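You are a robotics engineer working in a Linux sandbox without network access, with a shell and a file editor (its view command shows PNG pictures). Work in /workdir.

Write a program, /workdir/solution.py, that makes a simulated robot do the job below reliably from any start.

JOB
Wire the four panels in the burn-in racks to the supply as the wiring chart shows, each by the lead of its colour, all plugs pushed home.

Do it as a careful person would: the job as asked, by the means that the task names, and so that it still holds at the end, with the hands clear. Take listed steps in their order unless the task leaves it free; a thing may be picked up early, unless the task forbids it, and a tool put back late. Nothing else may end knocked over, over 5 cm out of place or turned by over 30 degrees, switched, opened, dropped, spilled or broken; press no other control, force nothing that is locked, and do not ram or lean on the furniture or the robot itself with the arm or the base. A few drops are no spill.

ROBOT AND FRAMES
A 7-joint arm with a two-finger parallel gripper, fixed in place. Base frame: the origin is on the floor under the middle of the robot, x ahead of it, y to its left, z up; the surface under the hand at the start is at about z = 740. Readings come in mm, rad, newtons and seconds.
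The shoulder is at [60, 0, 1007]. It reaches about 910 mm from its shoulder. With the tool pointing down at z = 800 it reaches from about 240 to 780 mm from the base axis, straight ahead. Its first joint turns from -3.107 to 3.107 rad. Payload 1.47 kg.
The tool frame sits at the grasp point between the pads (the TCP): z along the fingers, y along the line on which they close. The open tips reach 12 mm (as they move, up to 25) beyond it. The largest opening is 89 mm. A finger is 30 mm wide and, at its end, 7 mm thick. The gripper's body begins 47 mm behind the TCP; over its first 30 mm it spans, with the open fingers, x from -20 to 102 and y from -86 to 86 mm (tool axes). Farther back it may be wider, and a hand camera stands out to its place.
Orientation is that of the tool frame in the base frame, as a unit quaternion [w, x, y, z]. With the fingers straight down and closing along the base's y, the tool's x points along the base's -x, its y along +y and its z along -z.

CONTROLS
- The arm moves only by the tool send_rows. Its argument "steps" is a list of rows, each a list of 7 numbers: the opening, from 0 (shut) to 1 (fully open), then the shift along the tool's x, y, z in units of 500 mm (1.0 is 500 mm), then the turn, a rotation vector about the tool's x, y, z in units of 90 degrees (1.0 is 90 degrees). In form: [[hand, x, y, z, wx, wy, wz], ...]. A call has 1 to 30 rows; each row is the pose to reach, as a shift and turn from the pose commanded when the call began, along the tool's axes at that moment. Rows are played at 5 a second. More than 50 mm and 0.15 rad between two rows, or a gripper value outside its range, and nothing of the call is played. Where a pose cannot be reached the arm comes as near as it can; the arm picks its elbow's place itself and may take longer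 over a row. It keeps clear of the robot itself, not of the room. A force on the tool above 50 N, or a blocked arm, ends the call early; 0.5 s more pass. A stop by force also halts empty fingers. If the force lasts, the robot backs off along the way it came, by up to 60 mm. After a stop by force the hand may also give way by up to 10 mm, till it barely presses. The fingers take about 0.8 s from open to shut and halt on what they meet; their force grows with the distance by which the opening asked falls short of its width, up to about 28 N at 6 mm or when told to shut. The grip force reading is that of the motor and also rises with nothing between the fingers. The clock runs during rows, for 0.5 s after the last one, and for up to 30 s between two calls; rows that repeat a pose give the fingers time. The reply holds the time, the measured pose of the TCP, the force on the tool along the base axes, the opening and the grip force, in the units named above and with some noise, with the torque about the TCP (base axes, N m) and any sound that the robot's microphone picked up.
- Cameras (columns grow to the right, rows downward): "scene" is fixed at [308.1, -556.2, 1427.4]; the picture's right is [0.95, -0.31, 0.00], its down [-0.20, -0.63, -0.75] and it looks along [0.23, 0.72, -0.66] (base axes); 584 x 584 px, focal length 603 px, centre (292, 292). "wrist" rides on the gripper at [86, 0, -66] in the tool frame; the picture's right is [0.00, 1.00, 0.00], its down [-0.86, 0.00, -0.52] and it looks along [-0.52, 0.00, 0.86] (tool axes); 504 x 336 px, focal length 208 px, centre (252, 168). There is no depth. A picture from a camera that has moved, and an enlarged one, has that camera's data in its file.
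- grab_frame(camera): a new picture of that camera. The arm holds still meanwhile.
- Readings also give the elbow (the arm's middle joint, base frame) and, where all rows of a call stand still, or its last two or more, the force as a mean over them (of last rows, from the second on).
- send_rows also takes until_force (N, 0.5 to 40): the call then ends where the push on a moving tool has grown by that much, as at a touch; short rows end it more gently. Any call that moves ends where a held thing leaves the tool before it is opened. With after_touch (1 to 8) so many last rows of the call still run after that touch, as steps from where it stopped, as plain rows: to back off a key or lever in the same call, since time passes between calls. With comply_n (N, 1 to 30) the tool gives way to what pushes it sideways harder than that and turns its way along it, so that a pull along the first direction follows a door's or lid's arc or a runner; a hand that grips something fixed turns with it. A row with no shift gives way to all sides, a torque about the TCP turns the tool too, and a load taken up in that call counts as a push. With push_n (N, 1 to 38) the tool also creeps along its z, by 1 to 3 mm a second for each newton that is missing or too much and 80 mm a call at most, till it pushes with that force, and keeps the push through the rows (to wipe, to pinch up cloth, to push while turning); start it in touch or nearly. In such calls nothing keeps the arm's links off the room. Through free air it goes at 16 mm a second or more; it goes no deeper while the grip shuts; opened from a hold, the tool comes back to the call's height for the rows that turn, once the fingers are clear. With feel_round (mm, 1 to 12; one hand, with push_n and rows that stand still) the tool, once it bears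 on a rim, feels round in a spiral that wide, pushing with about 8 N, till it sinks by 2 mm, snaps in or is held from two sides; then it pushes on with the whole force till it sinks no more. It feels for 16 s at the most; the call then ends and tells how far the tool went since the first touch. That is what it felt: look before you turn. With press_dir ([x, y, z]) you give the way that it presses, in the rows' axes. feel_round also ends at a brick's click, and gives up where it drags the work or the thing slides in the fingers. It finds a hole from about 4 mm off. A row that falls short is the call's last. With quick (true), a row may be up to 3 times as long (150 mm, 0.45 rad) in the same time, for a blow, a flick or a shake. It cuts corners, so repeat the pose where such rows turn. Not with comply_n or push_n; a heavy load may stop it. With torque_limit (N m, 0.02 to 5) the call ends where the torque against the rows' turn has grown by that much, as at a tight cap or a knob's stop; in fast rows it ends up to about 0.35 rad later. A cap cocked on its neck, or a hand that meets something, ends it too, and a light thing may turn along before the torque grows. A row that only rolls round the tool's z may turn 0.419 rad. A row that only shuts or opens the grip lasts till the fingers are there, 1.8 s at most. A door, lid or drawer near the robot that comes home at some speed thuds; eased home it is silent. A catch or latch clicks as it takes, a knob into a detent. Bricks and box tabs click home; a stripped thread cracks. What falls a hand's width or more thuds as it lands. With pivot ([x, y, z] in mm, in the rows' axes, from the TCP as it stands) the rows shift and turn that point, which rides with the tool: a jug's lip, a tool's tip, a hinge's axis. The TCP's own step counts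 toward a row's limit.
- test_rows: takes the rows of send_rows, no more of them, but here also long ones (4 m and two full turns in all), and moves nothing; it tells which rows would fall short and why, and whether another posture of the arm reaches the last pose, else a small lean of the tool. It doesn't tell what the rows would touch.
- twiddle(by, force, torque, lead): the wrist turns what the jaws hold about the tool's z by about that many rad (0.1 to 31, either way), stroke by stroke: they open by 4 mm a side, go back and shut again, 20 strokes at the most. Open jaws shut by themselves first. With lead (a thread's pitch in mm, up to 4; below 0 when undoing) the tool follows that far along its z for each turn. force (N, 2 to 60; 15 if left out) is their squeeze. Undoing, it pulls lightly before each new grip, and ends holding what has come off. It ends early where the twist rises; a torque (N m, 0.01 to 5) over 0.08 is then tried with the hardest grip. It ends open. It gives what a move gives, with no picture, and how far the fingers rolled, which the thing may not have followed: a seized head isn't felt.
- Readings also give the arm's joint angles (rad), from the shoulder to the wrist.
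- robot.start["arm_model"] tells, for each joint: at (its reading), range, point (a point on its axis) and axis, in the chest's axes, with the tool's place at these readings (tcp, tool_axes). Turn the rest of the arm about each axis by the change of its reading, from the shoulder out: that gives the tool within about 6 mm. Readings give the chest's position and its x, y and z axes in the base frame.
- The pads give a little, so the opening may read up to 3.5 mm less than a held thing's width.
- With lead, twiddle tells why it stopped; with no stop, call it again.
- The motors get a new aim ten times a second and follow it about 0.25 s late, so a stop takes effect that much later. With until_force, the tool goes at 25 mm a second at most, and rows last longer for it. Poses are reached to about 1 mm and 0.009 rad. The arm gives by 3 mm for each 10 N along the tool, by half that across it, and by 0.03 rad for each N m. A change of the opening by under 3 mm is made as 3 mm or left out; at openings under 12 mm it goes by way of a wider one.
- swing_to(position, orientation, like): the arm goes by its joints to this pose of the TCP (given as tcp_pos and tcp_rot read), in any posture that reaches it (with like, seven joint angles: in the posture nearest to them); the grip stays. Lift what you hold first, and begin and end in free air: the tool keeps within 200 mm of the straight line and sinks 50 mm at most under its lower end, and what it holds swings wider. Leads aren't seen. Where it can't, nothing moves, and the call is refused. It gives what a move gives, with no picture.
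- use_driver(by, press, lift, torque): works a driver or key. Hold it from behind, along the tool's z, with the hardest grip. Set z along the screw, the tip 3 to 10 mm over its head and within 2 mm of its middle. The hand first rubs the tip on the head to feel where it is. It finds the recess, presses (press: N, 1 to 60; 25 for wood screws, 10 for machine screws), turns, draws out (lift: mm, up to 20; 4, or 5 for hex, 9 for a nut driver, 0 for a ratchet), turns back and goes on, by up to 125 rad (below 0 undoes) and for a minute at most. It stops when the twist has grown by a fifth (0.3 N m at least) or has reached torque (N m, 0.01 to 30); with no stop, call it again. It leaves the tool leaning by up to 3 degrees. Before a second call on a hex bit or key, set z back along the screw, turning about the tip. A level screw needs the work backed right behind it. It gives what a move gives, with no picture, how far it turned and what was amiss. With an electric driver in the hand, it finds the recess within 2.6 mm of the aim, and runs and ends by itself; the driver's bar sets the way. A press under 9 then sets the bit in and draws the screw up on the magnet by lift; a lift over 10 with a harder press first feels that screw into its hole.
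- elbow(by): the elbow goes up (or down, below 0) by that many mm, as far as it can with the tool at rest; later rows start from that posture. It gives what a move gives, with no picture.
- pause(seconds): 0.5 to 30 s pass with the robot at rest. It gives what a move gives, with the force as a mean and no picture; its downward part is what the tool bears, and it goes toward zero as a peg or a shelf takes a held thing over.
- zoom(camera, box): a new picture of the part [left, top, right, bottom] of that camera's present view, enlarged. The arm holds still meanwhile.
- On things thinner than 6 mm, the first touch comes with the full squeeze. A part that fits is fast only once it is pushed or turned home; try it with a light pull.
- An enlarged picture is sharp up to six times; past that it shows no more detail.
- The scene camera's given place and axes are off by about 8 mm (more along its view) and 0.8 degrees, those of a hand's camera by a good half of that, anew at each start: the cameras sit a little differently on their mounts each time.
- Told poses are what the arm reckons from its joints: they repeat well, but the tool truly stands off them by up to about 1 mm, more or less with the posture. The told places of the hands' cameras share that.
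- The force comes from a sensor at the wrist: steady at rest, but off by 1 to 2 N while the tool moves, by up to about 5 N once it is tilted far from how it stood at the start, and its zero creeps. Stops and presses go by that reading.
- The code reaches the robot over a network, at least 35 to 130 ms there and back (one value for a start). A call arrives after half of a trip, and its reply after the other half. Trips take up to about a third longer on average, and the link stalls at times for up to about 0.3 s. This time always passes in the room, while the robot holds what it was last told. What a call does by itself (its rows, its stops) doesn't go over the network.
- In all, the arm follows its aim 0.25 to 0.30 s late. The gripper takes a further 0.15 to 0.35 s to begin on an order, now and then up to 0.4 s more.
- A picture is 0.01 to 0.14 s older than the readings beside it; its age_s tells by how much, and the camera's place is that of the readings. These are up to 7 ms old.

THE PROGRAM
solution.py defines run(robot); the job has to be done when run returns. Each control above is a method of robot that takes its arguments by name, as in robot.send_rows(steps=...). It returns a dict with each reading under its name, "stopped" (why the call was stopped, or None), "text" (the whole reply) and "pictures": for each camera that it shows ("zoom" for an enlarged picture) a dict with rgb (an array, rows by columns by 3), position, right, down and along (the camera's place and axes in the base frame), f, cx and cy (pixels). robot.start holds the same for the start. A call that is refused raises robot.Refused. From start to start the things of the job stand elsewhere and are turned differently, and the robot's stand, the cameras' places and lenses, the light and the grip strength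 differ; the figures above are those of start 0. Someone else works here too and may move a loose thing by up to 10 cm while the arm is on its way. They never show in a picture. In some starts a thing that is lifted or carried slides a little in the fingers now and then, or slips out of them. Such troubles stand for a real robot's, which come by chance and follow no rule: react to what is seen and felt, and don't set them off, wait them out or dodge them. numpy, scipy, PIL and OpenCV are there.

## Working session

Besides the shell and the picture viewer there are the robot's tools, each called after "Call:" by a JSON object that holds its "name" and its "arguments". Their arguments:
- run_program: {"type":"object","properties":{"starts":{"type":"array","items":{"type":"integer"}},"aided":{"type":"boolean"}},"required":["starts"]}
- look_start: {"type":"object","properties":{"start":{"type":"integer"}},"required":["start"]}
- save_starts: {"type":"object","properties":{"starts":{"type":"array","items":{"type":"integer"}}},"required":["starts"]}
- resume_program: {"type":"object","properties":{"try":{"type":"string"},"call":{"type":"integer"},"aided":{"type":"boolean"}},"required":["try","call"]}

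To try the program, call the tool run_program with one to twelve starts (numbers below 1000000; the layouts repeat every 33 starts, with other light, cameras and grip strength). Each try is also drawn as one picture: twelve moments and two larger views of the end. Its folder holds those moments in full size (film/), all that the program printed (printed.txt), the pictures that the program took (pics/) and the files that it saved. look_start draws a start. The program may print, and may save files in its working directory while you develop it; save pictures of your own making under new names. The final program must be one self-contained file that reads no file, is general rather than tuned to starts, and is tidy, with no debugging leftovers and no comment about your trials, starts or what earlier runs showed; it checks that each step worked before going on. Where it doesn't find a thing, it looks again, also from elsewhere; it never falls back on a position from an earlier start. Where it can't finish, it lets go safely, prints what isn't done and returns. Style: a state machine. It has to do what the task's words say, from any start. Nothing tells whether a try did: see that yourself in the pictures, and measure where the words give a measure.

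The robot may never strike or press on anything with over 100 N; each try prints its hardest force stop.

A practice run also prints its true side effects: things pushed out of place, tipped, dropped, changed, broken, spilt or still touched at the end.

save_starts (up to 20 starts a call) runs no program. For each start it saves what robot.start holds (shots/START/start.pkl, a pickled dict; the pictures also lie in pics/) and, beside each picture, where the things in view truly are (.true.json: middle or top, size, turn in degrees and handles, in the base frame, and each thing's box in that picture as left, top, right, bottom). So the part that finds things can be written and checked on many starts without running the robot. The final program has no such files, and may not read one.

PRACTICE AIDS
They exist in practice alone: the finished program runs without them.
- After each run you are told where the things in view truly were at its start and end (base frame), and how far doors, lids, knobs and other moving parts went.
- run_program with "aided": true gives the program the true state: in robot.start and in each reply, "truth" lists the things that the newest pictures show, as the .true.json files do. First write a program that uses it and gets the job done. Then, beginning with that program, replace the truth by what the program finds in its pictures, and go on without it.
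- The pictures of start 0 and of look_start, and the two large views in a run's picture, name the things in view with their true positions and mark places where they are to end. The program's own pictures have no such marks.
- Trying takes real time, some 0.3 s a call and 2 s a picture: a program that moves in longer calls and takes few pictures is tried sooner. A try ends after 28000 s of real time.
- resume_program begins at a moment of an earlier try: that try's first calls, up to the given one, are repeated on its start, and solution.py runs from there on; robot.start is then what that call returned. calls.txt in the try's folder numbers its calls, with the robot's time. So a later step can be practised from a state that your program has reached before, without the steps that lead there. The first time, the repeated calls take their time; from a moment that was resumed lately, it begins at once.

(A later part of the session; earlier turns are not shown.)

```bash
cd /workdir && cat src/g_plan* && cat src/e_model* && cat dbg.py
```

```text
# ---------------------------------------------------------------- planning a grip

TIP_GAP = 0.8
LEAD_LENGTH = 540.0
PINCH_OPENING = 16.0


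@dataclass(eq=False)
class Task:
    """One plug and its socket; the socket's x points into it."""
    name: str
    colour: str
    kind: str
    socket: Pose
    after: "Task" = None
    other_end: "Task" = None
    seen: Pose = None
    last_place: np.ndarray = None
    false_places: tuple = ()
    bad_pinches: tuple = ()
    plug: Sighting = None
    bench: PlugFinder = None
    grasp: Pose = None
    plan: "Plan" = None
    at_socket: bool = False
    done: bool = False
    failures: int = 0
    regrasps: int = 0
    put_off: bool = False

    @property
    def shape(self):
        return ROUND if self.kind == "round" else FLAT

    def within_reach(self, place, more=0.0):
        """Whether the plug can be there, or that near, with the lead's other end in its socket."""
        other = self.other_end
        return not other.done or np.linalg.norm(place - other.socket.at) < LEAD_LENGTH + more

    def seats(self, shape):
        """The poses of the plug when it is home."""
        rolls = {ROUND: [0], FLAT: [0, 180], FLAT_ON_EDGE: [90, 270]}[shape]
        return [self.socket @ Pose(np.array([-HALF_LENGTH, 0, 0]), turn([1, 0, 0], roll)) for roll in rolls]


@dataclass
class Plan:
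    """How a plug is put home: the tool's pose in the plug's frame, and the plug's pose in its socket."""
    shape: Shape
    grip: Pose
    seat: Pose


def level(pose):
    return Pose(pose.at, turn(UP, yaw_of(pose.axes[:, 0])))


def resting(pose, shape):
    """The pose of a plug that lies level on the bench there."""
    return level(pose).shifted((TABLE + shape.half_height - pose.at[2]) * UP)


def unrolled(pose):
    """The pose with its y level, and its nose no higher than its tail."""
    return level(pose) @ Pose(np.zeros(3), turn([0, 1, 0], max(np.degrees(np.arcsin(-pose.axes[2, 0])), 0)))


def grip_on(shape, tilt):
    """The tool's pose in the frame of a lying plug: fingertips just off the bench, and short of the socket."""
    sin, cos = np.sin(np.radians(tilt)), np.cos(np.radians(tilt))
    back = 8.0 if tilt == 0 else 21 * sin - 12 * cos + (4 + 9.8 * cos) / sin - 12.0
    return Pose(np.array([-back, 0, 12 * sin + 21 * cos + 4 + TIP_GAP - shape.half_height]), hand(0, tilt))


def fits(arm, pose, opening, room):
    """Whether the hand has that much room there, and the arm an easy posture there and above."""
    if arm.room.clearance(pose, opening) < room:
        return False
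    postures = [arm.chain.solve(pose.shifted(rise * UP)) for rise in (0, 40)]
    return (all(joints is not None and strain(joints) < 1.1 for joints in postures)
            and np.abs(postures[0] - postures[1]).max() < 1.0)


def backward(by):
    return Pose(np.array([0.0, 0.0, -by]), np.eye(3))


def skewed(seat, angle):
    """The seat, turned a little about its own axis so that the hand comes nearer to the robot."""
    return seat @ Pose(np.zeros(3), turn([1, 0, 0], -angle * np.sign(seat.axes[1, 2])))


def insertions(arm, task, shape):
    """The plans by which the hand can put the plug home and leave along its fingers, the best first."""
    tilts = (0,) if shape is ROUND else (55, 60, 50, 65, 45, 40, 35, 30)
    seats = sorted(task.seats(shape), key=lambda seat: seat.axes[:, 2] @ seat.at)
    for skew, seat in itertools.product((0, 1.5, 3), seats):
        found = [Plan(shape, grip_on(shape, tilt), skewed(seat, skew)) for tilt in tilts]
        found = [plan for plan in found if fits(arm, plan.seat @ plan.grip, shape.opening, 1.0)
                 and all(arm.room.clearance(plan.seat @ plan.grip @ backward(by), shape.opening) > 1.0
                         for by in (40, 80))]
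        if found:
            return found
    return []


def usable(arm, plans, pose, room=3.0):
    """The first of the plans whose grip fits on a plug that lies there, or None."""
    return next((plan for plan in plans if fits(arm, unrolled(pose) @ plan.grip, plan.shape.opening, room)), None)


def grips_from_above(arm, pose, opening, shifts=((0, 0),)):
    """The tool's poses that fit on a thing there, fingers upright and past it or just off the bench."""
    tips = Pose(np.array([*pose.at[:2], max(pose.at[2] - 14, TABLE + TIP_GAP)]), level(pose).axes)
    grips = (tips @ Pose(np.array([*shift, 25]), hand(yaw, 0)) for shift in shifts for yaw in (0, 180))
    return (grip for grip in grips if fits(arm, grip, opening, 3.0))


def raised(grip, gap):
    """The grip, with its fingertips at least that far off the bench."""
    return grip.shifted(max(TABLE + gap - grip.point(hand_points(20))[:, 2].min(), 0) * UP)


def spot_cost(arm, spot, cluttered):
    """How badly a plug would lie there: on other leads, or near the fixtures."""
    footprint = spot.point(grid(np.arange(-36, 31, 3), np.arange(-24, 25, 3), [-3]))
    return 3 * cluttered(footprint).sum() + 4 * max(60 - arm.room.distance(spot.at, arm.room.plates), 0)


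def plan_pinch(arm, views, colour, plug, shunned):
    """The tool's pose that takes a lead by itself, near its plug but not at the shunned places; or None."""
    leads = {each: lead_points([PlugFinder(view, each) for view in views], arm.room, each == colour)
             for each in COLOURS}
    pinches = [pinch for pinch in find_pinches(leads.pop(colour), np.concatenate(list(leads.values())))
               if all(np.linalg.norm((pinch.at - place)[:2]) > 35 for place in (plug, *shunned))]
    pinches.sort(key=lambda pinch: np.linalg.norm(pinch.at - plug))
    return next((grip for pinch in pinches for grip in grips_from_above(arm, pinch, PINCH_OPENING)
                 if arm.room.distance(grip.point(hand_points(PINCH_OPENING)), arm.room.plates).min() > 3), None)


def plan_tow(arm, task, grip, plug, cluttered):
    """The tool's poses that lift a pinched lead and draw its plug, now about at `plug`, onto the open bench.

    Also gives the place where the plug will come to lie.
    """
    length, other = np.linalg.norm((plug - grip.at)[:2]), task.other_end
    anchor = other.socket.at if other.done else grip.at
    tether = max(LEAD_LENGTH - 1.2 * length - 110, np.linalg.norm(grip.at - anchor) + 5)
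    ends = grid(np.arange(340, 541, 20), grip.at[1] + np.arange(-240, 241, 20), [TABLE + 28])
    ends = ends[(np.linalg.norm(ends - anchor, axis=1) < tether) & (np.linalg.norm(ends - plug, axis=1) > length + 50)]
    spots = [Pose(end + length * unit(plug - end), turn(UP, yaw_of(plug - end))) for end in ends]
    spots = [Pose(spot.at * [1, 1, 0] + (TABLE + AXIS_HEIGHT) * UP, spot.axes) for spot in spots]
    costs = [np.linalg.norm(end - grip.at) / 3 + max(spot.at[0] - 520, 0) + spot_cost(arm, spot, cluttered)
             for end, spot in zip(ends, spots)]
    lifts = [plug + (length + 40) * (np.cos(angle) * unit((grip.at - plug) * [1, 1, 0]) + np.sin(angle) * UP)
             for angle in np.radians([55, 40, 25])]
    lifts = [lift + 25 * UP for lift in lifts if not other.done or np.linalg.norm(lift - anchor) < tether]
    for k, lift in itertools.product(np.argsort(costs)[:40], lifts + [grip.at + 60 * UP]):
        over = lift + 0.6 * (ends[k] - lift) * [1, 1, 0.3]
        path = [Pose(at, grip.axes) for at in (grip.at, grip.at + 30 * UP, lift, over, ends[k])]
        if arm.can_follow(path, PINCH_OPENING):
            return path, spots[k].at
    raise Trouble("there is no good place to draw the plug to")


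def plan_lay_down(arm, task):
    """A good spot for the held plug, and the tool's poses that draw it there straight away from the lead's other end.

    That takes the kinks out of the lead, which would tip the plug.
    """
    plug, grasp, other = task.plug.pose, task.grasp, task.other_end
    root = other.socket.point([-80, 0, 0]) if other.done else plug.point([-330, 0, 0])
    lying = resting(plug, task.shape)
    grip, plans = lying.inverse() @ grasp, insertions(arm, task, task.shape)
    spots = [Pose(at, turn(UP, yaw_of(at - root) + more)) for more in (0, 25, -25)
             for at in grid(np.arange(380, 581, 20), root[1] + np.arange(-380, 381, 20), [lying.at[2]])
             if 200 < np.linalg.norm(at - root) < LEAD_LENGTH - 170]
    costs = [abs(np.linalg.norm(spot.at - root) - 340) / 2 + np.linalg.norm(spot.at - plug.at) / 4
             + np.linalg.norm(spot.at - task.socket.at) / 4 + abs(spot.local(root)[1]) / 3
             + spot_cost(arm, spot, task.bench.cluttered) + 30 * (np.linalg.norm(spot.at - plug.at) < 15)
             for spot in spots]
    for spot in (spots[k] for k in np.argsort(costs)[:150]):
        down, back = spot @ grip, -spot.axes[:, 0]
        path = [down.shifted(130 * back + 45 * UP), down.shifted(90 * back + 22 * UP), down.shifted(14 * UP)]
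        if fits(arm, down, 30, 6) and usable(arm, plans, spot, 8) and arm.can_follow(path, 20):
            return spot, path
    return lying, [grasp.shifted(40 * UP), grasp.shifted(14 * UP)]


def way_out(arm, start, opening, length):
    """The tool's poses back along the fingers, so that leads slide off them; upward where the room is in the way."""
    path = [start]
    for _ in range(length // 5):
        least = min(4, arm.room.clearance(path[-1], opening))
        steps = [path[-1].shifted(5 * unit(steep * UP - start.axes[:, 2])) for steep in (0, 0.5, 1.5, 5, 100)]
        path.append(next((pose for pose in steps if arm.room.clearance(pose, opening) >= least), steps[-1]))
    return path[1:]


def way_in(arm, goal, opening):
    """The tool's poses that come to the goal along the fingers, so that no lead is swept up."""
    reached = itertools.takewhile(lambda pose: arm.chain.solve(pose) is not None, way_out(arm, goal, opening, 100))
    return [goal, *reached][::-1]
# ---------------------------------------------------------------- the arm and the room, as models

JOINT_MARGINS = np.array([[0.1, 1.0, 0.1, 0.5, 0.1, 0.1, 0.25], [0.1, 0.1, 0.1, 0.35, 0.1, 0.1, 0.25]])
POSTURE_PULL = np.array([0.1, 0.0, 1.2, 0.0, 0.05, 0.0, 0.0])
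FULL_OPENING = 89.0
WRIST = np.array([0.0, 0.0, -250.0])


class Chain:
    """The arm's kinematics, from the model that the robot gives."""

    def __init__(self, start):
        model = start["arm_model"]
        chest = Pose(np.array(start["chest position"]), np.array(start["chest axes"]).T)
        self.rest = np.array(model["at"])
        self.low, self.high = np.array(model["range"]).T + JOINT_MARGINS * [[1], [-1]]
        self.points = chest.point(model["point"])
        self.ways = np.array([unit(chest.axes @ axis) for axis in model["axis"]])
        axes = Rotation.from_matrix(np.array(model["tool_axes"]).T).as_matrix()
        self.tool = chest @ Pose(np.array(model["tcp"]), axes)

    def forward(self, joints):
        """The tool's pose and its Jacobian, with shifts in units of 300 mm."""
        swings = Rotation.from_rotvec(self.ways * (joints - self.rest)[:, None]).as_matrix()
        link, points, ways = Pose(np.zeros(3), np.eye(3)), [], []
        for point, way, swing in zip(self.points, self.ways, swings):
            points.append(link.point(point))
            ways.append(link.axes @ way)
            link = link @ Pose(point - swing @ point, swing)
        tool = link @ self.tool
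        return tool, np.vstack([np.cross(ways, tool.at - np.array(points)).T / 300, np.transpose(ways)])

    def solve_near(self, pose, start):
        """Joint angles near the given ones and clear of their limits, and whether they reach the pose."""
        joints = start
        for step in range(50):
            tool, jacobian = self.forward(joints)
            miss = np.r_[(pose.at - tool.at) / 300, rotvec(pose.axes @ tool.axes.T)]
            if step > 15 and np.linalg.norm(miss) < 1e-3:
                return joints, True
            damping = 1e-4 if step < 40 else 1e-2
            inverse = jacobian.T @ np.linalg.inv(jacobian @ jacobian.T + damping * np.eye(6))
            pull = POSTURE_PULL * (start - joints) * (step < 15)
            change = inverse @ miss + pull - inverse @ jacobian @ pull
            change /= max(1.0, np.abs(change).max() / 0.4)
            joints = np.clip(joints + change, self.low, self.high)
        return joints, False

    def solve(self, pose):
        """Joint angles that reach the pose with the elbow up, or None."""
        outward = yaw_of(pose.point(WRIST) - self.points[0])
        roll = (outward - yaw_of(pose.axes[:, 1]) + 270) % 360 - 180
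        lean = np.arcsin(np.clip(pose.axes[:, 2] @ heading(outward), -1, 1))
        found = []
        for angle in np.radians([roll, -roll]):
            guess = np.array([np.radians(outward), 0.4, 0, 1.7, 0, 1.05 - lean ** 3, angle])
            joints, reached = self.solve_near(pose, guess)
            found += [joints] if reached else []
            if reached and strain(joints) < 0.3:
                break
        return min(found, key=strain, default=None)


def strain(joints):
    """How far a posture is from having the elbow straight up and the wrist bent forward."""
    return abs(joints[2]) + max(0.4 - joints[5], 0)


def loft(first, last, steps):
    """Points on the skin between two outlines."""
    rims = [np.concatenate([np.linspace(a, b, 4, endpoint=False) for a, b in zip(rim, np.roll(rim, -1, axis=0))])
            for rim in (np.array(first, float), np.array(last, float))]
    return np.linspace(*rims, steps).reshape(-1, 3)


def section(xs, ys, z):
    return [[xs[0], ys[0], z], [xs[1], ys[0], z], [xs[1], ys[1], z], [xs[0], ys[1], z]]


def side_view(corners, y):
    return [[x, y, z] for x, z in corners]


PAD = [(16, -16), (16, 21), (14.8, 23.8), (12, 25), (-12, 25), (-14.8, 23.8), (-16, 21), (-16, -16)]
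CAMERA_BOX = [(92, -102), (111, -90), (99, -68), (79, -80)]
HAND_BODY = np.concatenate([
    loft(section((-24, 24), (-52, 52), -48), section((-38, 38), (-45, 45), -156), 10),
    loft(section((-45, 45), (-45, 45), -156), section((-50, 50), (-50, 50), -300), 8),
    loft(section((-55, -31), (-17, 17), -86), section((-55, -31), (-17, 17), -123), 4),
    loft(section((30, 45), (-10, 10), -125), section((85, 100), (-10, 10), -95), 5),
    loft(side_view(CAMERA_BOX, -21), side_view(CAMERA_BOX, 21), 5)])


@functools.lru_cache
def hand_points(opening):
    """Points on the hand's skin, in the tool's frame."""
    half, knuckle = opening / 2, max(66, opening / 2 + 42)
    finger = np.concatenate([
        loft(side_view(PAD, half), side_view(PAD, half + 7), 2),
        loft(section((-8, 8), (half + 7, half + 14), 15), section((-10, 10), (half + 7, half + 16), -12), 4),
        loft(section((-10, 10), (half + 7, half + 16), -12), section((-12, 12), (40, knuckle), -40), 5),
        loft(section((-12, 12), (40, knuckle), -50), section((-12, 12), (40, knuckle), -70), 3)])
    return np.concatenate([finger, finger * [1, -1, 1], HAND_BODY])


@dataclass
class Box:
    pose: Pose
    low: tuple
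    high: tuple

    def distance(self, points):
        """From each point to the box; below 0 inside it."""
        local = self.pose.local(points)
        beyond = np.maximum(self.low - local, local - self.high)
        return np.linalg.norm(np.maximum(beyond, 0), axis=-1) + np.minimum(beyond.max(axis=-1), 0)


class Room:
    """The fixtures on the bench, the plugs in them and the space that their leads may take, as boxes."""

    def __init__(self):
        self.fixtures, self.plates, self.plugs, self.leads = [], [], {}, []

    def add_rack(self, top):
        """A rack, from the pose midway between the mouths of its slots."""
        base = top.shifted(-SLOT_HEIGHT * UP)
        self.plates.append(Box(base, (-110, -100, -10), (250, 72, 4)))
        self.fixtures += [Box(base, (-88, -86, 0), (230, 58, 29)), Box(base, (-53, -100, 0), (-38, 72, 37))]
        self.fixtures += [Box(base, (-9, y - 9, 0), (9, y + 9, SLOT_HEIGHT)) for y in (-SLOT_PITCH / 2, SLOT_PITCH / 2)]

    def add_supply(self, base):
        """The supply, and the chart on its stand behind it."""
        self.fixtures += [Box(base, (0, -103, 0), (110, 103, 86)), Box(base, (130, -175, 0), (400, 175, 330))]

    def add_plug(self, name, socket, toward):
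        """A plug in its socket, with a lead that arches from it down toward that place."""
        self.plugs[name] = Box(socket, (-65, -8, -8), (0, 8, 8))
        ends = np.array([socket.point([-55, 0, 0]), toward])
        self.leads.append(Box(Pose(np.zeros(3), np.eye(3)), ends.min(axis=0) - [50, 25, 100], ends.max(axis=0) + 25))

    def distance(self, points, more=()):
        """From each point to the nearest fixture or plug, or to one of these further boxes."""
        boxes = [*self.fixtures, *self.plugs.values(), *more]
        return np.min([box.distance(points) for box in boxes] + [np.full(np.shape(points)[:-1], 1000.0)], axis=0)

    def open_bench(self, places, eye):
        """Whether each place lies on the bare bench, with no box between it and the eye."""
        rays = (eye - places) / (eye - places)[:, 2:]
        sight = places[:, None] + rays[:, None] * np.arange(0, 90, 8)[:, None]
        below = places * [1, 1, 0] + TABLE * UP
        return ((self.distance(sight).min(axis=1) > 2) & (self.distance(below, self.plates) > 2)
                & (np.linalg.norm(places[:, :2], axis=1) < 900) & (places[:, 0] > 220))

    def clearance(self, pose, opening):
        """How far the hand stays from the fixtures and the plugs in them, and its body from the bench."""
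        return min(self.distance(pose.point(hand_points(opening))).min(), pose.point(HAND_BODY)[:, 2].min() - TABLE)

    def headroom(self, pose, points, more=()):
        """How far these points of the tool stay from the boxes and from the leads on the bench."""
        return min(self.distance(pose.point(points), more).min(), pose.point(points)[:, 2].min() - TABLE - 15)

# ======== development only
import pickle, time
np.set_printoptions(precision=1, suppress=True, linewidth=200)
LOG=[]; LINES=[]; CALLS=[]; CAP=1100
RESUME=None; HOOK=lambda W:None
class Stop(BaseException): pass
_print=print
def log(*a):
    LINES.append(' '.join(str(x) for x in a))
def print(*a):
    log('!!',*a)
class Spy:
    def __init__(s,r): s.r=r; s.start=r.start; s.Refused=r.Refused; s.n=0; s.truth={}; s.tag=''; s.last=r.start; s.npic=0
    def __getattr__(s,name):
        f=getattr(s.r,name)
        def call(**k):
            if s.n>=CAP: raise Stop()
            s.n+=1
            try: d=f(**k)
            except s.Refused as e:
                s.n-=1; CALLS.append((s.n,s.tag,name,k,None)); log('      #%d REFUSED'%s.n,name,str(e)[:40],np.array(k.get('position',[])),np.round(s.last['joint angles'],1),np.round(k.get('like',[]),1)); raise
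            CALLS.append((s.n,s.tag,name,k,{a:b for a,b in d.items() if a not in('pictures','truth')}))
            if 'tcp_pos' in d: s.last=d
            t=d.get('truth')
            if t: s.truth={x['name']:x for x in (t['things'] if isinstance(t,dict) else t)}
            for c,p in (d.get('pictures') or {}).items():
                LOG.append(dict(p,n=s.n,tag=s.tag,tcp=s.last['tcp_pos'],rot=s.last['tcp_rot'],w=s.last['gripper_width'],truth=s.truth,held=W.held and (W.held.at,W.held.axes),task=W.task and W.task.name,mount=(W.arm.mount.error.at,W.arm.mount.error.axes)))
            if d.get('heard') not in(None,'snap') or (d.get('stopped') and 'until_force' not in k and 'feel_round' not in k): log('      #%d'%s.n,'heard',d.get('heard'),(d.get('stopped') or '')[:150],d['wrist_force'])
            if name=='swing_to':
                dq=np.array(d['joint angles'])-k['like']
                if np.abs(dq).max()>0.3: log('      #%d swing dq'%s.n,dq,np.array(k['like']))
            if name in('send_rows','swing_to'):
                extra=[l for l in d['text'].split('\n') if l.split(':')[0] not in('clock','tcp_pos','tcp_rot','wrist_force','wrist_torque','gripper_width','grasp_force','joint angles','elbow','chest position','chest axes',"joints allow a turn about the tool's z of",'stops so far','mean force','heard','stopped','truth')]; extra=[e[:110] for e in extra]
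                if extra and not d['stopped']: log('      #%d'%s.n,str(extra)[:120],np.round(d['joint angles'],1))
            return d
        return call
def pdiff(a,b):
    return '%s %s'%(a.local(b.at),np.degrees(rotvec(a.axes.T@b.axes)))
_fit=fit_plug
def fit_plug(finders,shape,pose,spread):
    r=_fit(finders,shape,pose,spread)
    if W.robot.tag not in('search','locate') and list(spread)!=[3,2.5,0,0,0,8]: log('      fit#%d'%W.robot.n,shape.kind,shape.width,'%.2f %.2f'%(r.contrast,r.coloured),pdiff(pose,r.pose))
    LOG[-1].setdefault('fits',[]).append((shape.kind,shape.width,pose.at,pose.axes,r.pose.at,r.pose.axes,r.contrast,r.coloured))
    return r
SHOTS=0
def shots(s):
    s.arm.picture(); v=View(s.robot.start['pictures']['scene'],Mount()); u=np.clip(v.project(s.task.socket.at+[0,0,30]),60,524).astype(int)
    s.robot.zoom(camera='scene',box=[int(u[0])-60,int(u[1])-60,int(u[0])+60,int(u[1])+60])
def wrap(name):
    f=getattr(Wiring,name)
    def g(s):
        s.robot.tag=name; n=s.robot.n
        if name not in('choose',): log('#%d %s %s'%(n,name,s.task.name if s.task and name in('locate','search','tow','regrasp') else ''))
        try:
            r=f(s)
            if name=='release' and s.task.kind=='flat' and SHOTS: shots(s)
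        finally:
            if name=='survey' and s.tasks: log('   mount',s.arm.mount.error.at,[t.socket.at for t in s.tasks[::4]])
            if name=='locate' and s.task.plug and s.task.seen: 
                t=s.robot.truth.get('%s %s plug'%(s.task.kind,s.task.colour))
                log('   at',s.task.plug.pose.at,'yaw %.0f'%yaw_of(s.task.plug.pose.axes[:,0]),t and (t['centre'],t['yaw']),s.task.plug.shape.width,'tilt',s.task.plan and round(np.degrees(np.arccos(min(1,-s.task.plan.grip.axes[2,2])))))
            if name=='grasp': log('   width',s.arm.width)
        return r
    g.__name__=name; setattr(Wiring,name,g)
for _n in STATES: wrap(_n)
def run(robot):
    global W
    global CAP
    t=time.process_time()
    W=Wiring(Spy(robot))
    try: W.run()
    except Stop: log('!! CAP')
    except Exception:
        import traceback; log(traceback.format_exc()); _print('CRASH',traceback.format_exc()[-200:])
    finally:
        pickle.dump(LOG,open('log.pkl','wb')); pickle.dump(CALLS,open('calls.pkl','wb')); open('log.txt','w').write('\n'.join(LINES)+'\n')
    _print('done',sum(t.done for t in W.tasks),'fails',[t.failures for t in W.tasks],'calls',W.robot.n,'clock',W.robot.last['clock'],'cpu %.0f'%(time.process_time()-t))

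_pt=plan_tow
def plan_tow(arm,task,grip,plug,cl):
    log('   pinch',grip.at,'plug',plug); r=_pt(arm,task,grip,plug,cl); log('   to',r[0][-1].at,r[1]); return r
_pl=plan_lay_down
def plan_lay_down(*a):
    r=_pl(*a); log('   lay',r[0].at,round(yaw_of(r[0].axes[:,0])),len(r[1])); return r
_cov=covered
def covered(f,p):
    r=_cov(f,p)
    if r: log('   covered')
    return r
_cr=crowded
def crowded(f,p):
    r=_cr(f,p)
    if r: log('   crowded')
    return r
_grip=Arm.grip
def grip(s,o):
    _grip(s,o)
    if o==0 and W.robot.tag in('grasp','regrasp'): log('      shut',s.width,'tips %.1f'%(s.pose.point(hand_points(20))[:,2].min()-TABLE))
    if o==0 and W.robot.tag=='tow': log('   pinched',s.width,s.pose.at,W.robot.last['grasp_force'])
Arm.grip=grip

_press=Arm.press
def press(s,target,way,most):
    if most==30: log('      felt',pdiff(W.task.plan.seat,s.pose@W.held),s.sounds)
    r=_press(s,target,way,most); log('      press'+'2'*(most==30),pdiff(W.task.plan.seat,s.pose@W.held),r); return r
Arm.press=press
_so=Wiring.sticks_out
def sticks_out(s,task):
    r=_so(s,task); log('   out',task.name,r,s.robot.truth.get('%s %s plug'%(task.kind,task.colour),{}).get('centre')); return r
Wiring.sticks_out=sticks_out

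_bo=block_offset
def block_offset(v,b):
    r=_bo(v,b); log('      block %.1f'%r); return r
```

```bash
cd /workdir && cat src/d_plug* && cat cl.py sm.py pv.py ed.py
```

```text
# ---------------------------------------------------------------- plugs
# A plug's frame sits in the middle of its body: x toward the tip, y across its width.

def ring(radius, corners=8):
    angles = (np.arange(corners) + 0.5) * 2 * np.pi / corners
    return radius * np.stack([np.cos(angles), np.sin(angles)], axis=1)


def rounded_box(half_width, half_height, corner):
    return np.concatenate([grid([-half_width, half_width], [corner - half_height, half_height - corner]),
                           grid([corner - half_width, half_width - corner], [-half_height, half_height])])


def solid_between(*sections):
    """Corner points of a solid through these sections, each (x, outline in y and z)."""
    return np.array([[x, y, z] for x, outline in sections for y, z in outline])


def outline_of(view, pose, corners, hidden_by=None):
    """Points along a part's outline in the picture: in the plug's frame, and their outward ways."""
    uv = view.project(pose.point(corners))
    hull = cv2.convexHull(uv.astype(np.float32), returnPoints=False).ravel()
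    points, ways = [], []
    for a, b in zip(hull, np.roll(hull, -1)):
        count = int(round(np.linalg.norm(uv[b] - uv[a]) / view.pixels_per_mm(pose.at) / 1.5))
        for share in (np.arange(count) + 0.5) / max(count, 1):
            points.append(corners[a] + share * (corners[b] - corners[a]))
            ways.append(unit((uv[b] - uv[a])[::-1] * [1, -1]))
    points, ways = np.reshape(points, (-1, 3)), np.reshape(ways, (-1, 2))
    if hidden_by is not None and len(points):
        cover = cv2.convexHull(view.project(pose.point(hidden_by)).astype(np.float32))
        margin = 0.5 * view.pixels_per_mm(pose.at)
        free = [cv2.pointPolygonTest(cover, (float(u), float(v)), True) < -margin
                for u, v in view.project(pose.point(points))]
        points, ways = points[free], ways[free]
    return points, ways


@dataclass(eq=False)
class Shape:
    kind: str
    width: float
    half_height: float
    tip_length: float
    body: np.ndarray
    tip: np.ndarray

    @property
    def opening(self):
        """How wide the fingers come down round the plug."""
        return self.width + 12

    def outline(self, view, pose):
        """The outline's points and outward ways, and how many of them, the first, belong to the body."""
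        parts = [outline_of(view, pose, self.body), outline_of(view, pose, self.tip, self.body),
                 outline_of(view, pose, SLEEVE, self.body)]
        return *(np.concatenate(column) for column in zip(*parts)), len(parts[0][0])


def flat_shape(half_width, half_height, blade):
    end, side = rounded_box(half_width - 0.6, half_height - 0.6, 0.4), rounded_box(half_width, half_height, 0.9)
    return Shape("flat", 2 * half_width, half_height, 7.0,
                 solid_between((-12.9, end), (-12.3, side), (12.3, side), (12.9, end)),
                 solid_between((HALF_LENGTH, rounded_box(*blade, 0.2)), (19.8, rounded_box(*blade, 0.2))))


AXIS_HEIGHT, HALF_LENGTH, LEAD_THICKNESS = 6.0, 13.0, 4.0
SLEEVE = solid_between((-HALF_LENGTH, ring(4.0)), (-22, ring(2.9)))
FLAT = flat_shape(7.5, 6.0, (5.1, 2.0))
FLAT_ON_EDGE = flat_shape(6.0, 7.5, (2.0, 5.1))
ROUND = Shape("round", 12.0, 6.0, 10.0,
              solid_between((-HALF_LENGTH, ring(6.0)), (HALF_LENGTH, ring(6.0))),
              solid_between((HALF_LENGTH, ring(2.6)), (21, ring(2.6)), (22.6, ring(1.5))))


class PlugFinder:
    """Finds and measures the lead of one colour, and its plugs, in one picture."""

    def __init__(self, view, colour):
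        self.view, self.colour = view, colour
        self.rgb = rgb = cv2.GaussianBlur(view.rgb, (0, 0), 0.7)
        value = rgb.max(axis=2)
        plain = (value - rgb.min(axis=2) < 0.25 * value) & (value > 0.45 * np.percentile(value, 75))
        self.grey = float(np.median(value[plain])) if plain.any() else 100.0
        self.own = tone(rgb, colour, self.grey)
        self.dark = tone(rgb, "black", self.grey)
        self.root = np.sqrt(rgb / self.grey).astype(np.float32)

    def others(self):
        """How much each pixel is of the colour of another lead."""
        return np.max([tone(self.rgb, colour, self.grey) for colour in COLOURS if colour != self.colour], axis=0)

    def thin(self):
        """How much each pixel is of the colour, in something no thicker than a lead."""
        size = int(9 * self.view.f / (self.view.eye.at[2] - TABLE))
        return self.own * ~grown(cv2.erode(self.own, np.ones((size, size))) > 0.4, size * 0.7 + 1)

    def cluttered(self, points):
        """Whether another lead is seen at each point."""
        return (sample(self.others, self.view.project(points)) > 0.5) & self.view.sees(points)

    def probe(self, image, places, axes, local):
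        """The image's values at these local points, for each place and each of the axes."""
        return sample(image, self.view.project(places[:, None, None] + np.einsum("aij,pj->api", axes, local)))

    def like_plug(self, places, axes):
        """How much the picture looks like a plug at each place, with each of these axes."""
        body = self.probe(self.own, places, axes, grid(np.linspace(-9, 9, 5), [-3.5, 0, 3.5], [3.5])).mean(axis=-1)
        sleeve = self.probe(self.dark, places, axes, grid([-16, -18.5], [0], [1])).mean(axis=-1)
        neck = self.probe(self.dark, places, axes, grid([-18], [-8, 8], [0])).min(axis=-1)
        flanks = self.probe(self.own, places, axes, grid([-8, 0, 8], [-12, 12], [0])).mean(axis=-1)
        lead = self.probe(self.own, places, axes, grid([-26], [-4, -2, 0, 2, 4], [0])).max(axis=-1)
        return body ** 2 * sleeve * (1 - 0.5 * neck) * (1 - 0.5 * flanks) * (0.6 + 0.4 * lead)

    def patches(self, room, height, thinnest, thickest):
        """Places at that height over the open bench that lie this deep (mm) within the colour."""
        depth = cv2.distanceTransform((self.own > 0.4).astype(np.uint8), cv2.DIST_L2, 3)
        pixels = np.argwhere(depth > 0)[:, ::-1]
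        places = self.view.on_level(pixels, TABLE + height)
        thickness = depth[pixels[:, 1], pixels[:, 0]] * self.view.eye.local(places)[:, 2] / self.view.f
        places = thinned(places[(thickness > thinnest) & (thickness < thickest)], 1.5)
        return places[room.open_bench(places, self.view.eye.at)]

    def plugs(self, room):
        """Rough poses of the plugs on the bench, the likeliest first."""
        places = self.patches(room, AXIS_HEIGHT + 3.5, 3, 14) - 3.5 * UP
        if not len(places):
            return []
        axes = np.array([turn(UP, yaw) for yaw in range(0, 360, 8)])
        scores = np.concatenate([self.like_plug(places[k:k + 200], axes) for k in range(0, len(places), 200)])
        found = []
        while scores.max() > 0.25 and len(found) < 4:
            k, a = np.unravel_index(scores.argmax(), scores.shape)
            found.append(Pose(places[k], axes[a]))
            scores[np.linalg.norm(places - places[k], axis=1) < 20] = 0
        return found

    def coloured(self, pose):
        """How much of the top of a plug's body has the right colour."""
        top = pose.point(grid(np.arange(-10, 11, 2), [-2, 0, 2], [5]))
        return float(sample(self.own, self.view.project(top)).mean())

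    def shows(self, pose):
        """Whether a plug's colour and its dark sleeve are seen where they would be, in light or in shade."""
        own = tone(self.rgb, self.colour, 0.5 * self.grey)
        body = sample(own, self.view.project(pose.point(grid(np.arange(-10, 5, 2), [-2, 0, 2], [0]))))
        sleeve = sample(self.dark, self.view.project(pose.point(grid([-19, -20, -21], [-1, 0, 1], [0]))))
        return body.mean() > 0.5 and sleeve.mean() > 0.4

    def contrast(self, outline, places, axes, gap):
        """How well an outline lies on the picture's edges and round the colour, for many poses."""
        points, ways, inner = outline
        scale = self.view.pixels_per_mm(places[0])
        uv = self.view.project(places[:, None] + points @ axes.transpose(0, 2, 1))
        step = ways * max(gap * scale, 1.0)
        edges = np.linalg.norm(sample(self.root, uv - step) - sample(self.root, uv + step), axis=-1)
        filled = sample(self.own, uv[:, :inner] - ways[:inner] * 1.5 * scale).mean(axis=1)
        return (edges / (edges + 0.3)).mean(axis=1), filled


@dataclass
class Sighting:
    shape: Shape
    pose: Pose
    contrast: float
    coloured: float

    @property
    def sure(self):
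        return self.contrast > 0.27 and self.coloured > 0.4


def fit_plug(finders, shape, pose, spread):
    """Move the pose till the plug's outline lies on the pictures' edges.

    spread: how far it may be off, along and about its own axes.
    """
    chance = np.random.default_rng(0)
    spread = np.array(spread, float) + 1e-3
    moved, scatter, best = np.zeros(6), np.eye(6), pose
    for gap in (1.8, 1.5, 1.2, 1.0, 0.8, 0.6, 0.5, 0.4, 0.3, 0.3, 0.3, 0.3):
        tries = moved + chance.normal(size=(400, 6)) @ scatter.T
        tries[0] = moved
        places = pose.point(tries[:, :3] * spread[:3])
        axes = pose.axes @ Rotation.from_rotvec(np.radians(tries[:, 3:] * spread[3:])).as_matrix()
        contrast, filled = np.mean([finder.contrast(shape.outline(finder.view, best), places, axes, gap)
                                    for finder in finders], axis=0)
        elite = tries[np.argsort(-(contrast + 0.15 * filled - 0.002 * (tries ** 2).sum(axis=1)))[:24]]
        scatter = np.linalg.cholesky((elite - moved).T @ (elite - moved) / len(elite) + 1e-6 * np.eye(6))
        moved = elite.mean(axis=0)
        best = pose @ Pose(moved[:3] * spread[:3], Rotation.from_rotvec(np.radians(moved[3:] * spread[3:])).as_matrix())
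    return Sighting(shape, best, float(contrast[0]), max(finder.coloured(best) for finder in finders))


def on_its_nose(pose, pitch):
    """The pose of a lying plug once its lead holds its tail up by that angle."""
    return (pose @ Pose(np.zeros(3), turn([0, 1, 0], pitch))).shifted(HALF_LENGTH * np.sin(np.radians(pitch)) * UP)


def fit_in_space(finders, plug):
    """Measure a plug from several places: it may lie flat on the bench, or be propped up by a lead."""
    shape = plug.shape
    flat = fit_plug(finders, shape, plug.pose, [0.8, 0.8, 1.5, 0, 0, 2])
    propped = max((fit_plug(finders, shape, on_its_nose(plug.pose, pitch), [1.2, 0.8, 1.5, 5, 4, 2])
                   for pitch in (0, 12, 24)), key=lambda sighting: sighting.contrast)
    if propped.contrast < flat.contrast + 0.025:
        return flat if flat.pose.at[2] > plug.pose.at[2] + 1.2 else replace(flat, pose=plug.pose)
    sunk = max(TABLE - propped.pose.point(shape.body)[:, 2].min(), 0)
    return replace(propped, pose=propped.pose.shifted(sunk * UP))


def identify(finders, pose, kinds):
    """The best fitting shape of these kinds for a plug that lies about there."""
    fits = [fit_plug(finders[:1], shape, pose.shifted((shape.half_height - AXIS_HEIGHT) * UP), [3, 2.5, 0, 0, 0, 8])
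            for shape in (ROUND, FLAT, FLAT_ON_EDGE) if shape.kind in kinds]
    if len(finders) > 1:
        fits = [fit_in_space(finders, plug) for plug in fits]
    return max(fits, key=lambda sighting: sighting.contrast)


# ---------------------------------------------------------------- leads

def lead_points(finders, room, bare):
    """Points on a lead, clear of the fixtures, that pictures from several places agree on; bare: without its plugs."""
    (view, mask), *others = [(finder.view, finder.thin if bare else finder.own) for finder in finders]
    pixels = np.argwhere(mask > 0.6)[:20000, ::-1]
    if not len(pixels):
        return np.zeros((0, 3))
    places = np.array([view.on_level(pixels, TABLE + height) for height in range(-4, 120, 2)])
    agree = np.min([sample(mask, view.project(places)) * view.sees(places) for view, mask in others], axis=0)
    best = ndimage.gaussian_filter1d(agree, 1.5, axis=0).argmax(axis=0), np.arange(len(pixels))
    places = thinned(places[best][agree[best] > 0.5], 2)
    return places[room.distance(places, room.plates) > 3]


def find_pinches(own, others):
    """Poses along a lead where it runs straight and the fingers can take it by itself."""
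    everything, found = np.concatenate([own, others]), []
    for point in thinned(own, 8):
        near = own[np.linalg.norm(own - point, axis=1) < 20]
        middle = near.mean(axis=0)
        pose = Pose(middle, turn(UP, yaw_of(np.linalg.svd(near - middle, full_matrices=False)[2][0])))
        along, across, above = pose.local(everything).T
        between = (np.abs(along) < 20) & (np.abs(across) < 15) & (above > -16)
        stray = (np.abs(across) > 6) | (np.arange(len(everything)) >= len(own))
        if np.ptp(pose.local(near)[:, 0]) > 27 and (between & stray).sum() < 3:
            found.append(pose)
    return found
"""cl.py RUN START from to"""
import pickle,sys,numpy as np
np.set_printoptions(precision=1,suppress=True,linewidth=200)
for n,tag,name,k,r in pickle.load(open(f'runs/{int(sys.argv[1]):03d}_start{sys.argv[2]}/calls.pkl','rb')):
    if int(sys.argv[3])<=n<=int(sys.argv[4]) and (r is None or 'tcp_pos' in r):
        if r is None: print(n,'REFUSED',np.array(k.get('position',[]))); continue
        st=np.array(k['steps'][-1]) if 'steps' in k else None
        print(n,name[:5],'' if st is None else '%d %s %s'%(len(k['steps']),st[1:4]*500,st[4:]*90),[a for a in k if a not in('steps','position','orientation','like','press_dir','pivot')] or '','->',np.array(r['tcp_pos']),np.array(r['wrist_force']),r['gripper_width'],r.get('heard') or '',(r['stopped'] or '')[:45])
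"""sm.py RUN [starts]: short account"""
import sys,glob,re
run=int(sys.argv[1]); ds=sorted(glob.glob(f'runs/{run:03d}_start*'),key=lambda d:int(d.split('start')[1]))
for d in ds:
    if sys.argv[2:] and d.split('start')[1] not in sys.argv[2:]: continue
    print('==',d.split('start')[1]); cur=''; n=''; seen={}
    for l in open(d+'/log.txt'):
        l=l.rstrip(); out=None
        m=re.match(r'#(\d+) (\w+) ?(.*)',l)
        if m:
            n=m[1]
            if m[3]: cur=re.sub(r' lead to (channel|panel) ','',m[3])
            if m[2] in('tow','lay_down','regrasp'): out=m[2].upper()
        elif l.startswith('!!') and 'chart:' not in l or re.search('REFUSED|Traceback|Error|heard (pop|thud)|covered|swing dq|left the|limit|blocked|snag',l): out=re.sub(' +',' ',l.strip())[:130]
        if out:
            k=(cur,re.sub(r'[-\d. ]','',out)); seen[k]=seen.get(k,0)+1
            if seen[k]<3: print(' ',n,cur,out)
    print('   repeats',{k[0]+' '+k[1][-25:]:v for k,v in seen.items() if v>2})
"""pv.py RUN start:n[r] ... : pictures (r: raw) from several starts"""
from ov import *
ims=[]; cache={}
for a in sys.argv[2:]:
    s,n=a.split(':'); raw=n.endswith('r'); n=int(n.rstrip('r'))
    L=cache.setdefault(s,None) or loadlog(sys.argv[1],s); cache={s:L}
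    p=min((p for p in L if p['n']>=n),key=lambda p:p['n'])
    im=crop(p,p.get('fits'),size=480 if raw else 320,raw=raw); cv2.putText(im,'s'+s,(im.shape[1]-40,im.shape[0]-8),0,0.5,(0,255,255)); ims.append(im)
mont(ims,'v/a.png',3 if any(a.endswith('r') for a in sys.argv[2:]) else 4)
def sub(f,a,b):
    f='src/'+f if '/' not in f and f[1]=='_' else f
    s=open(f).read(); assert s.count(a)==1,(f,a,s.count(a)); open(f,'w').write(s.replace(a,b))
def between(f,a,b,new):
    f='src/'+f if '/' not in f and f[1]=='_' else f
    s=open(f).read(); i=s.index(a); j=s.index(b,i) if b else len(s); open(f,'w').write(s[:i]+new+s[j:])
```

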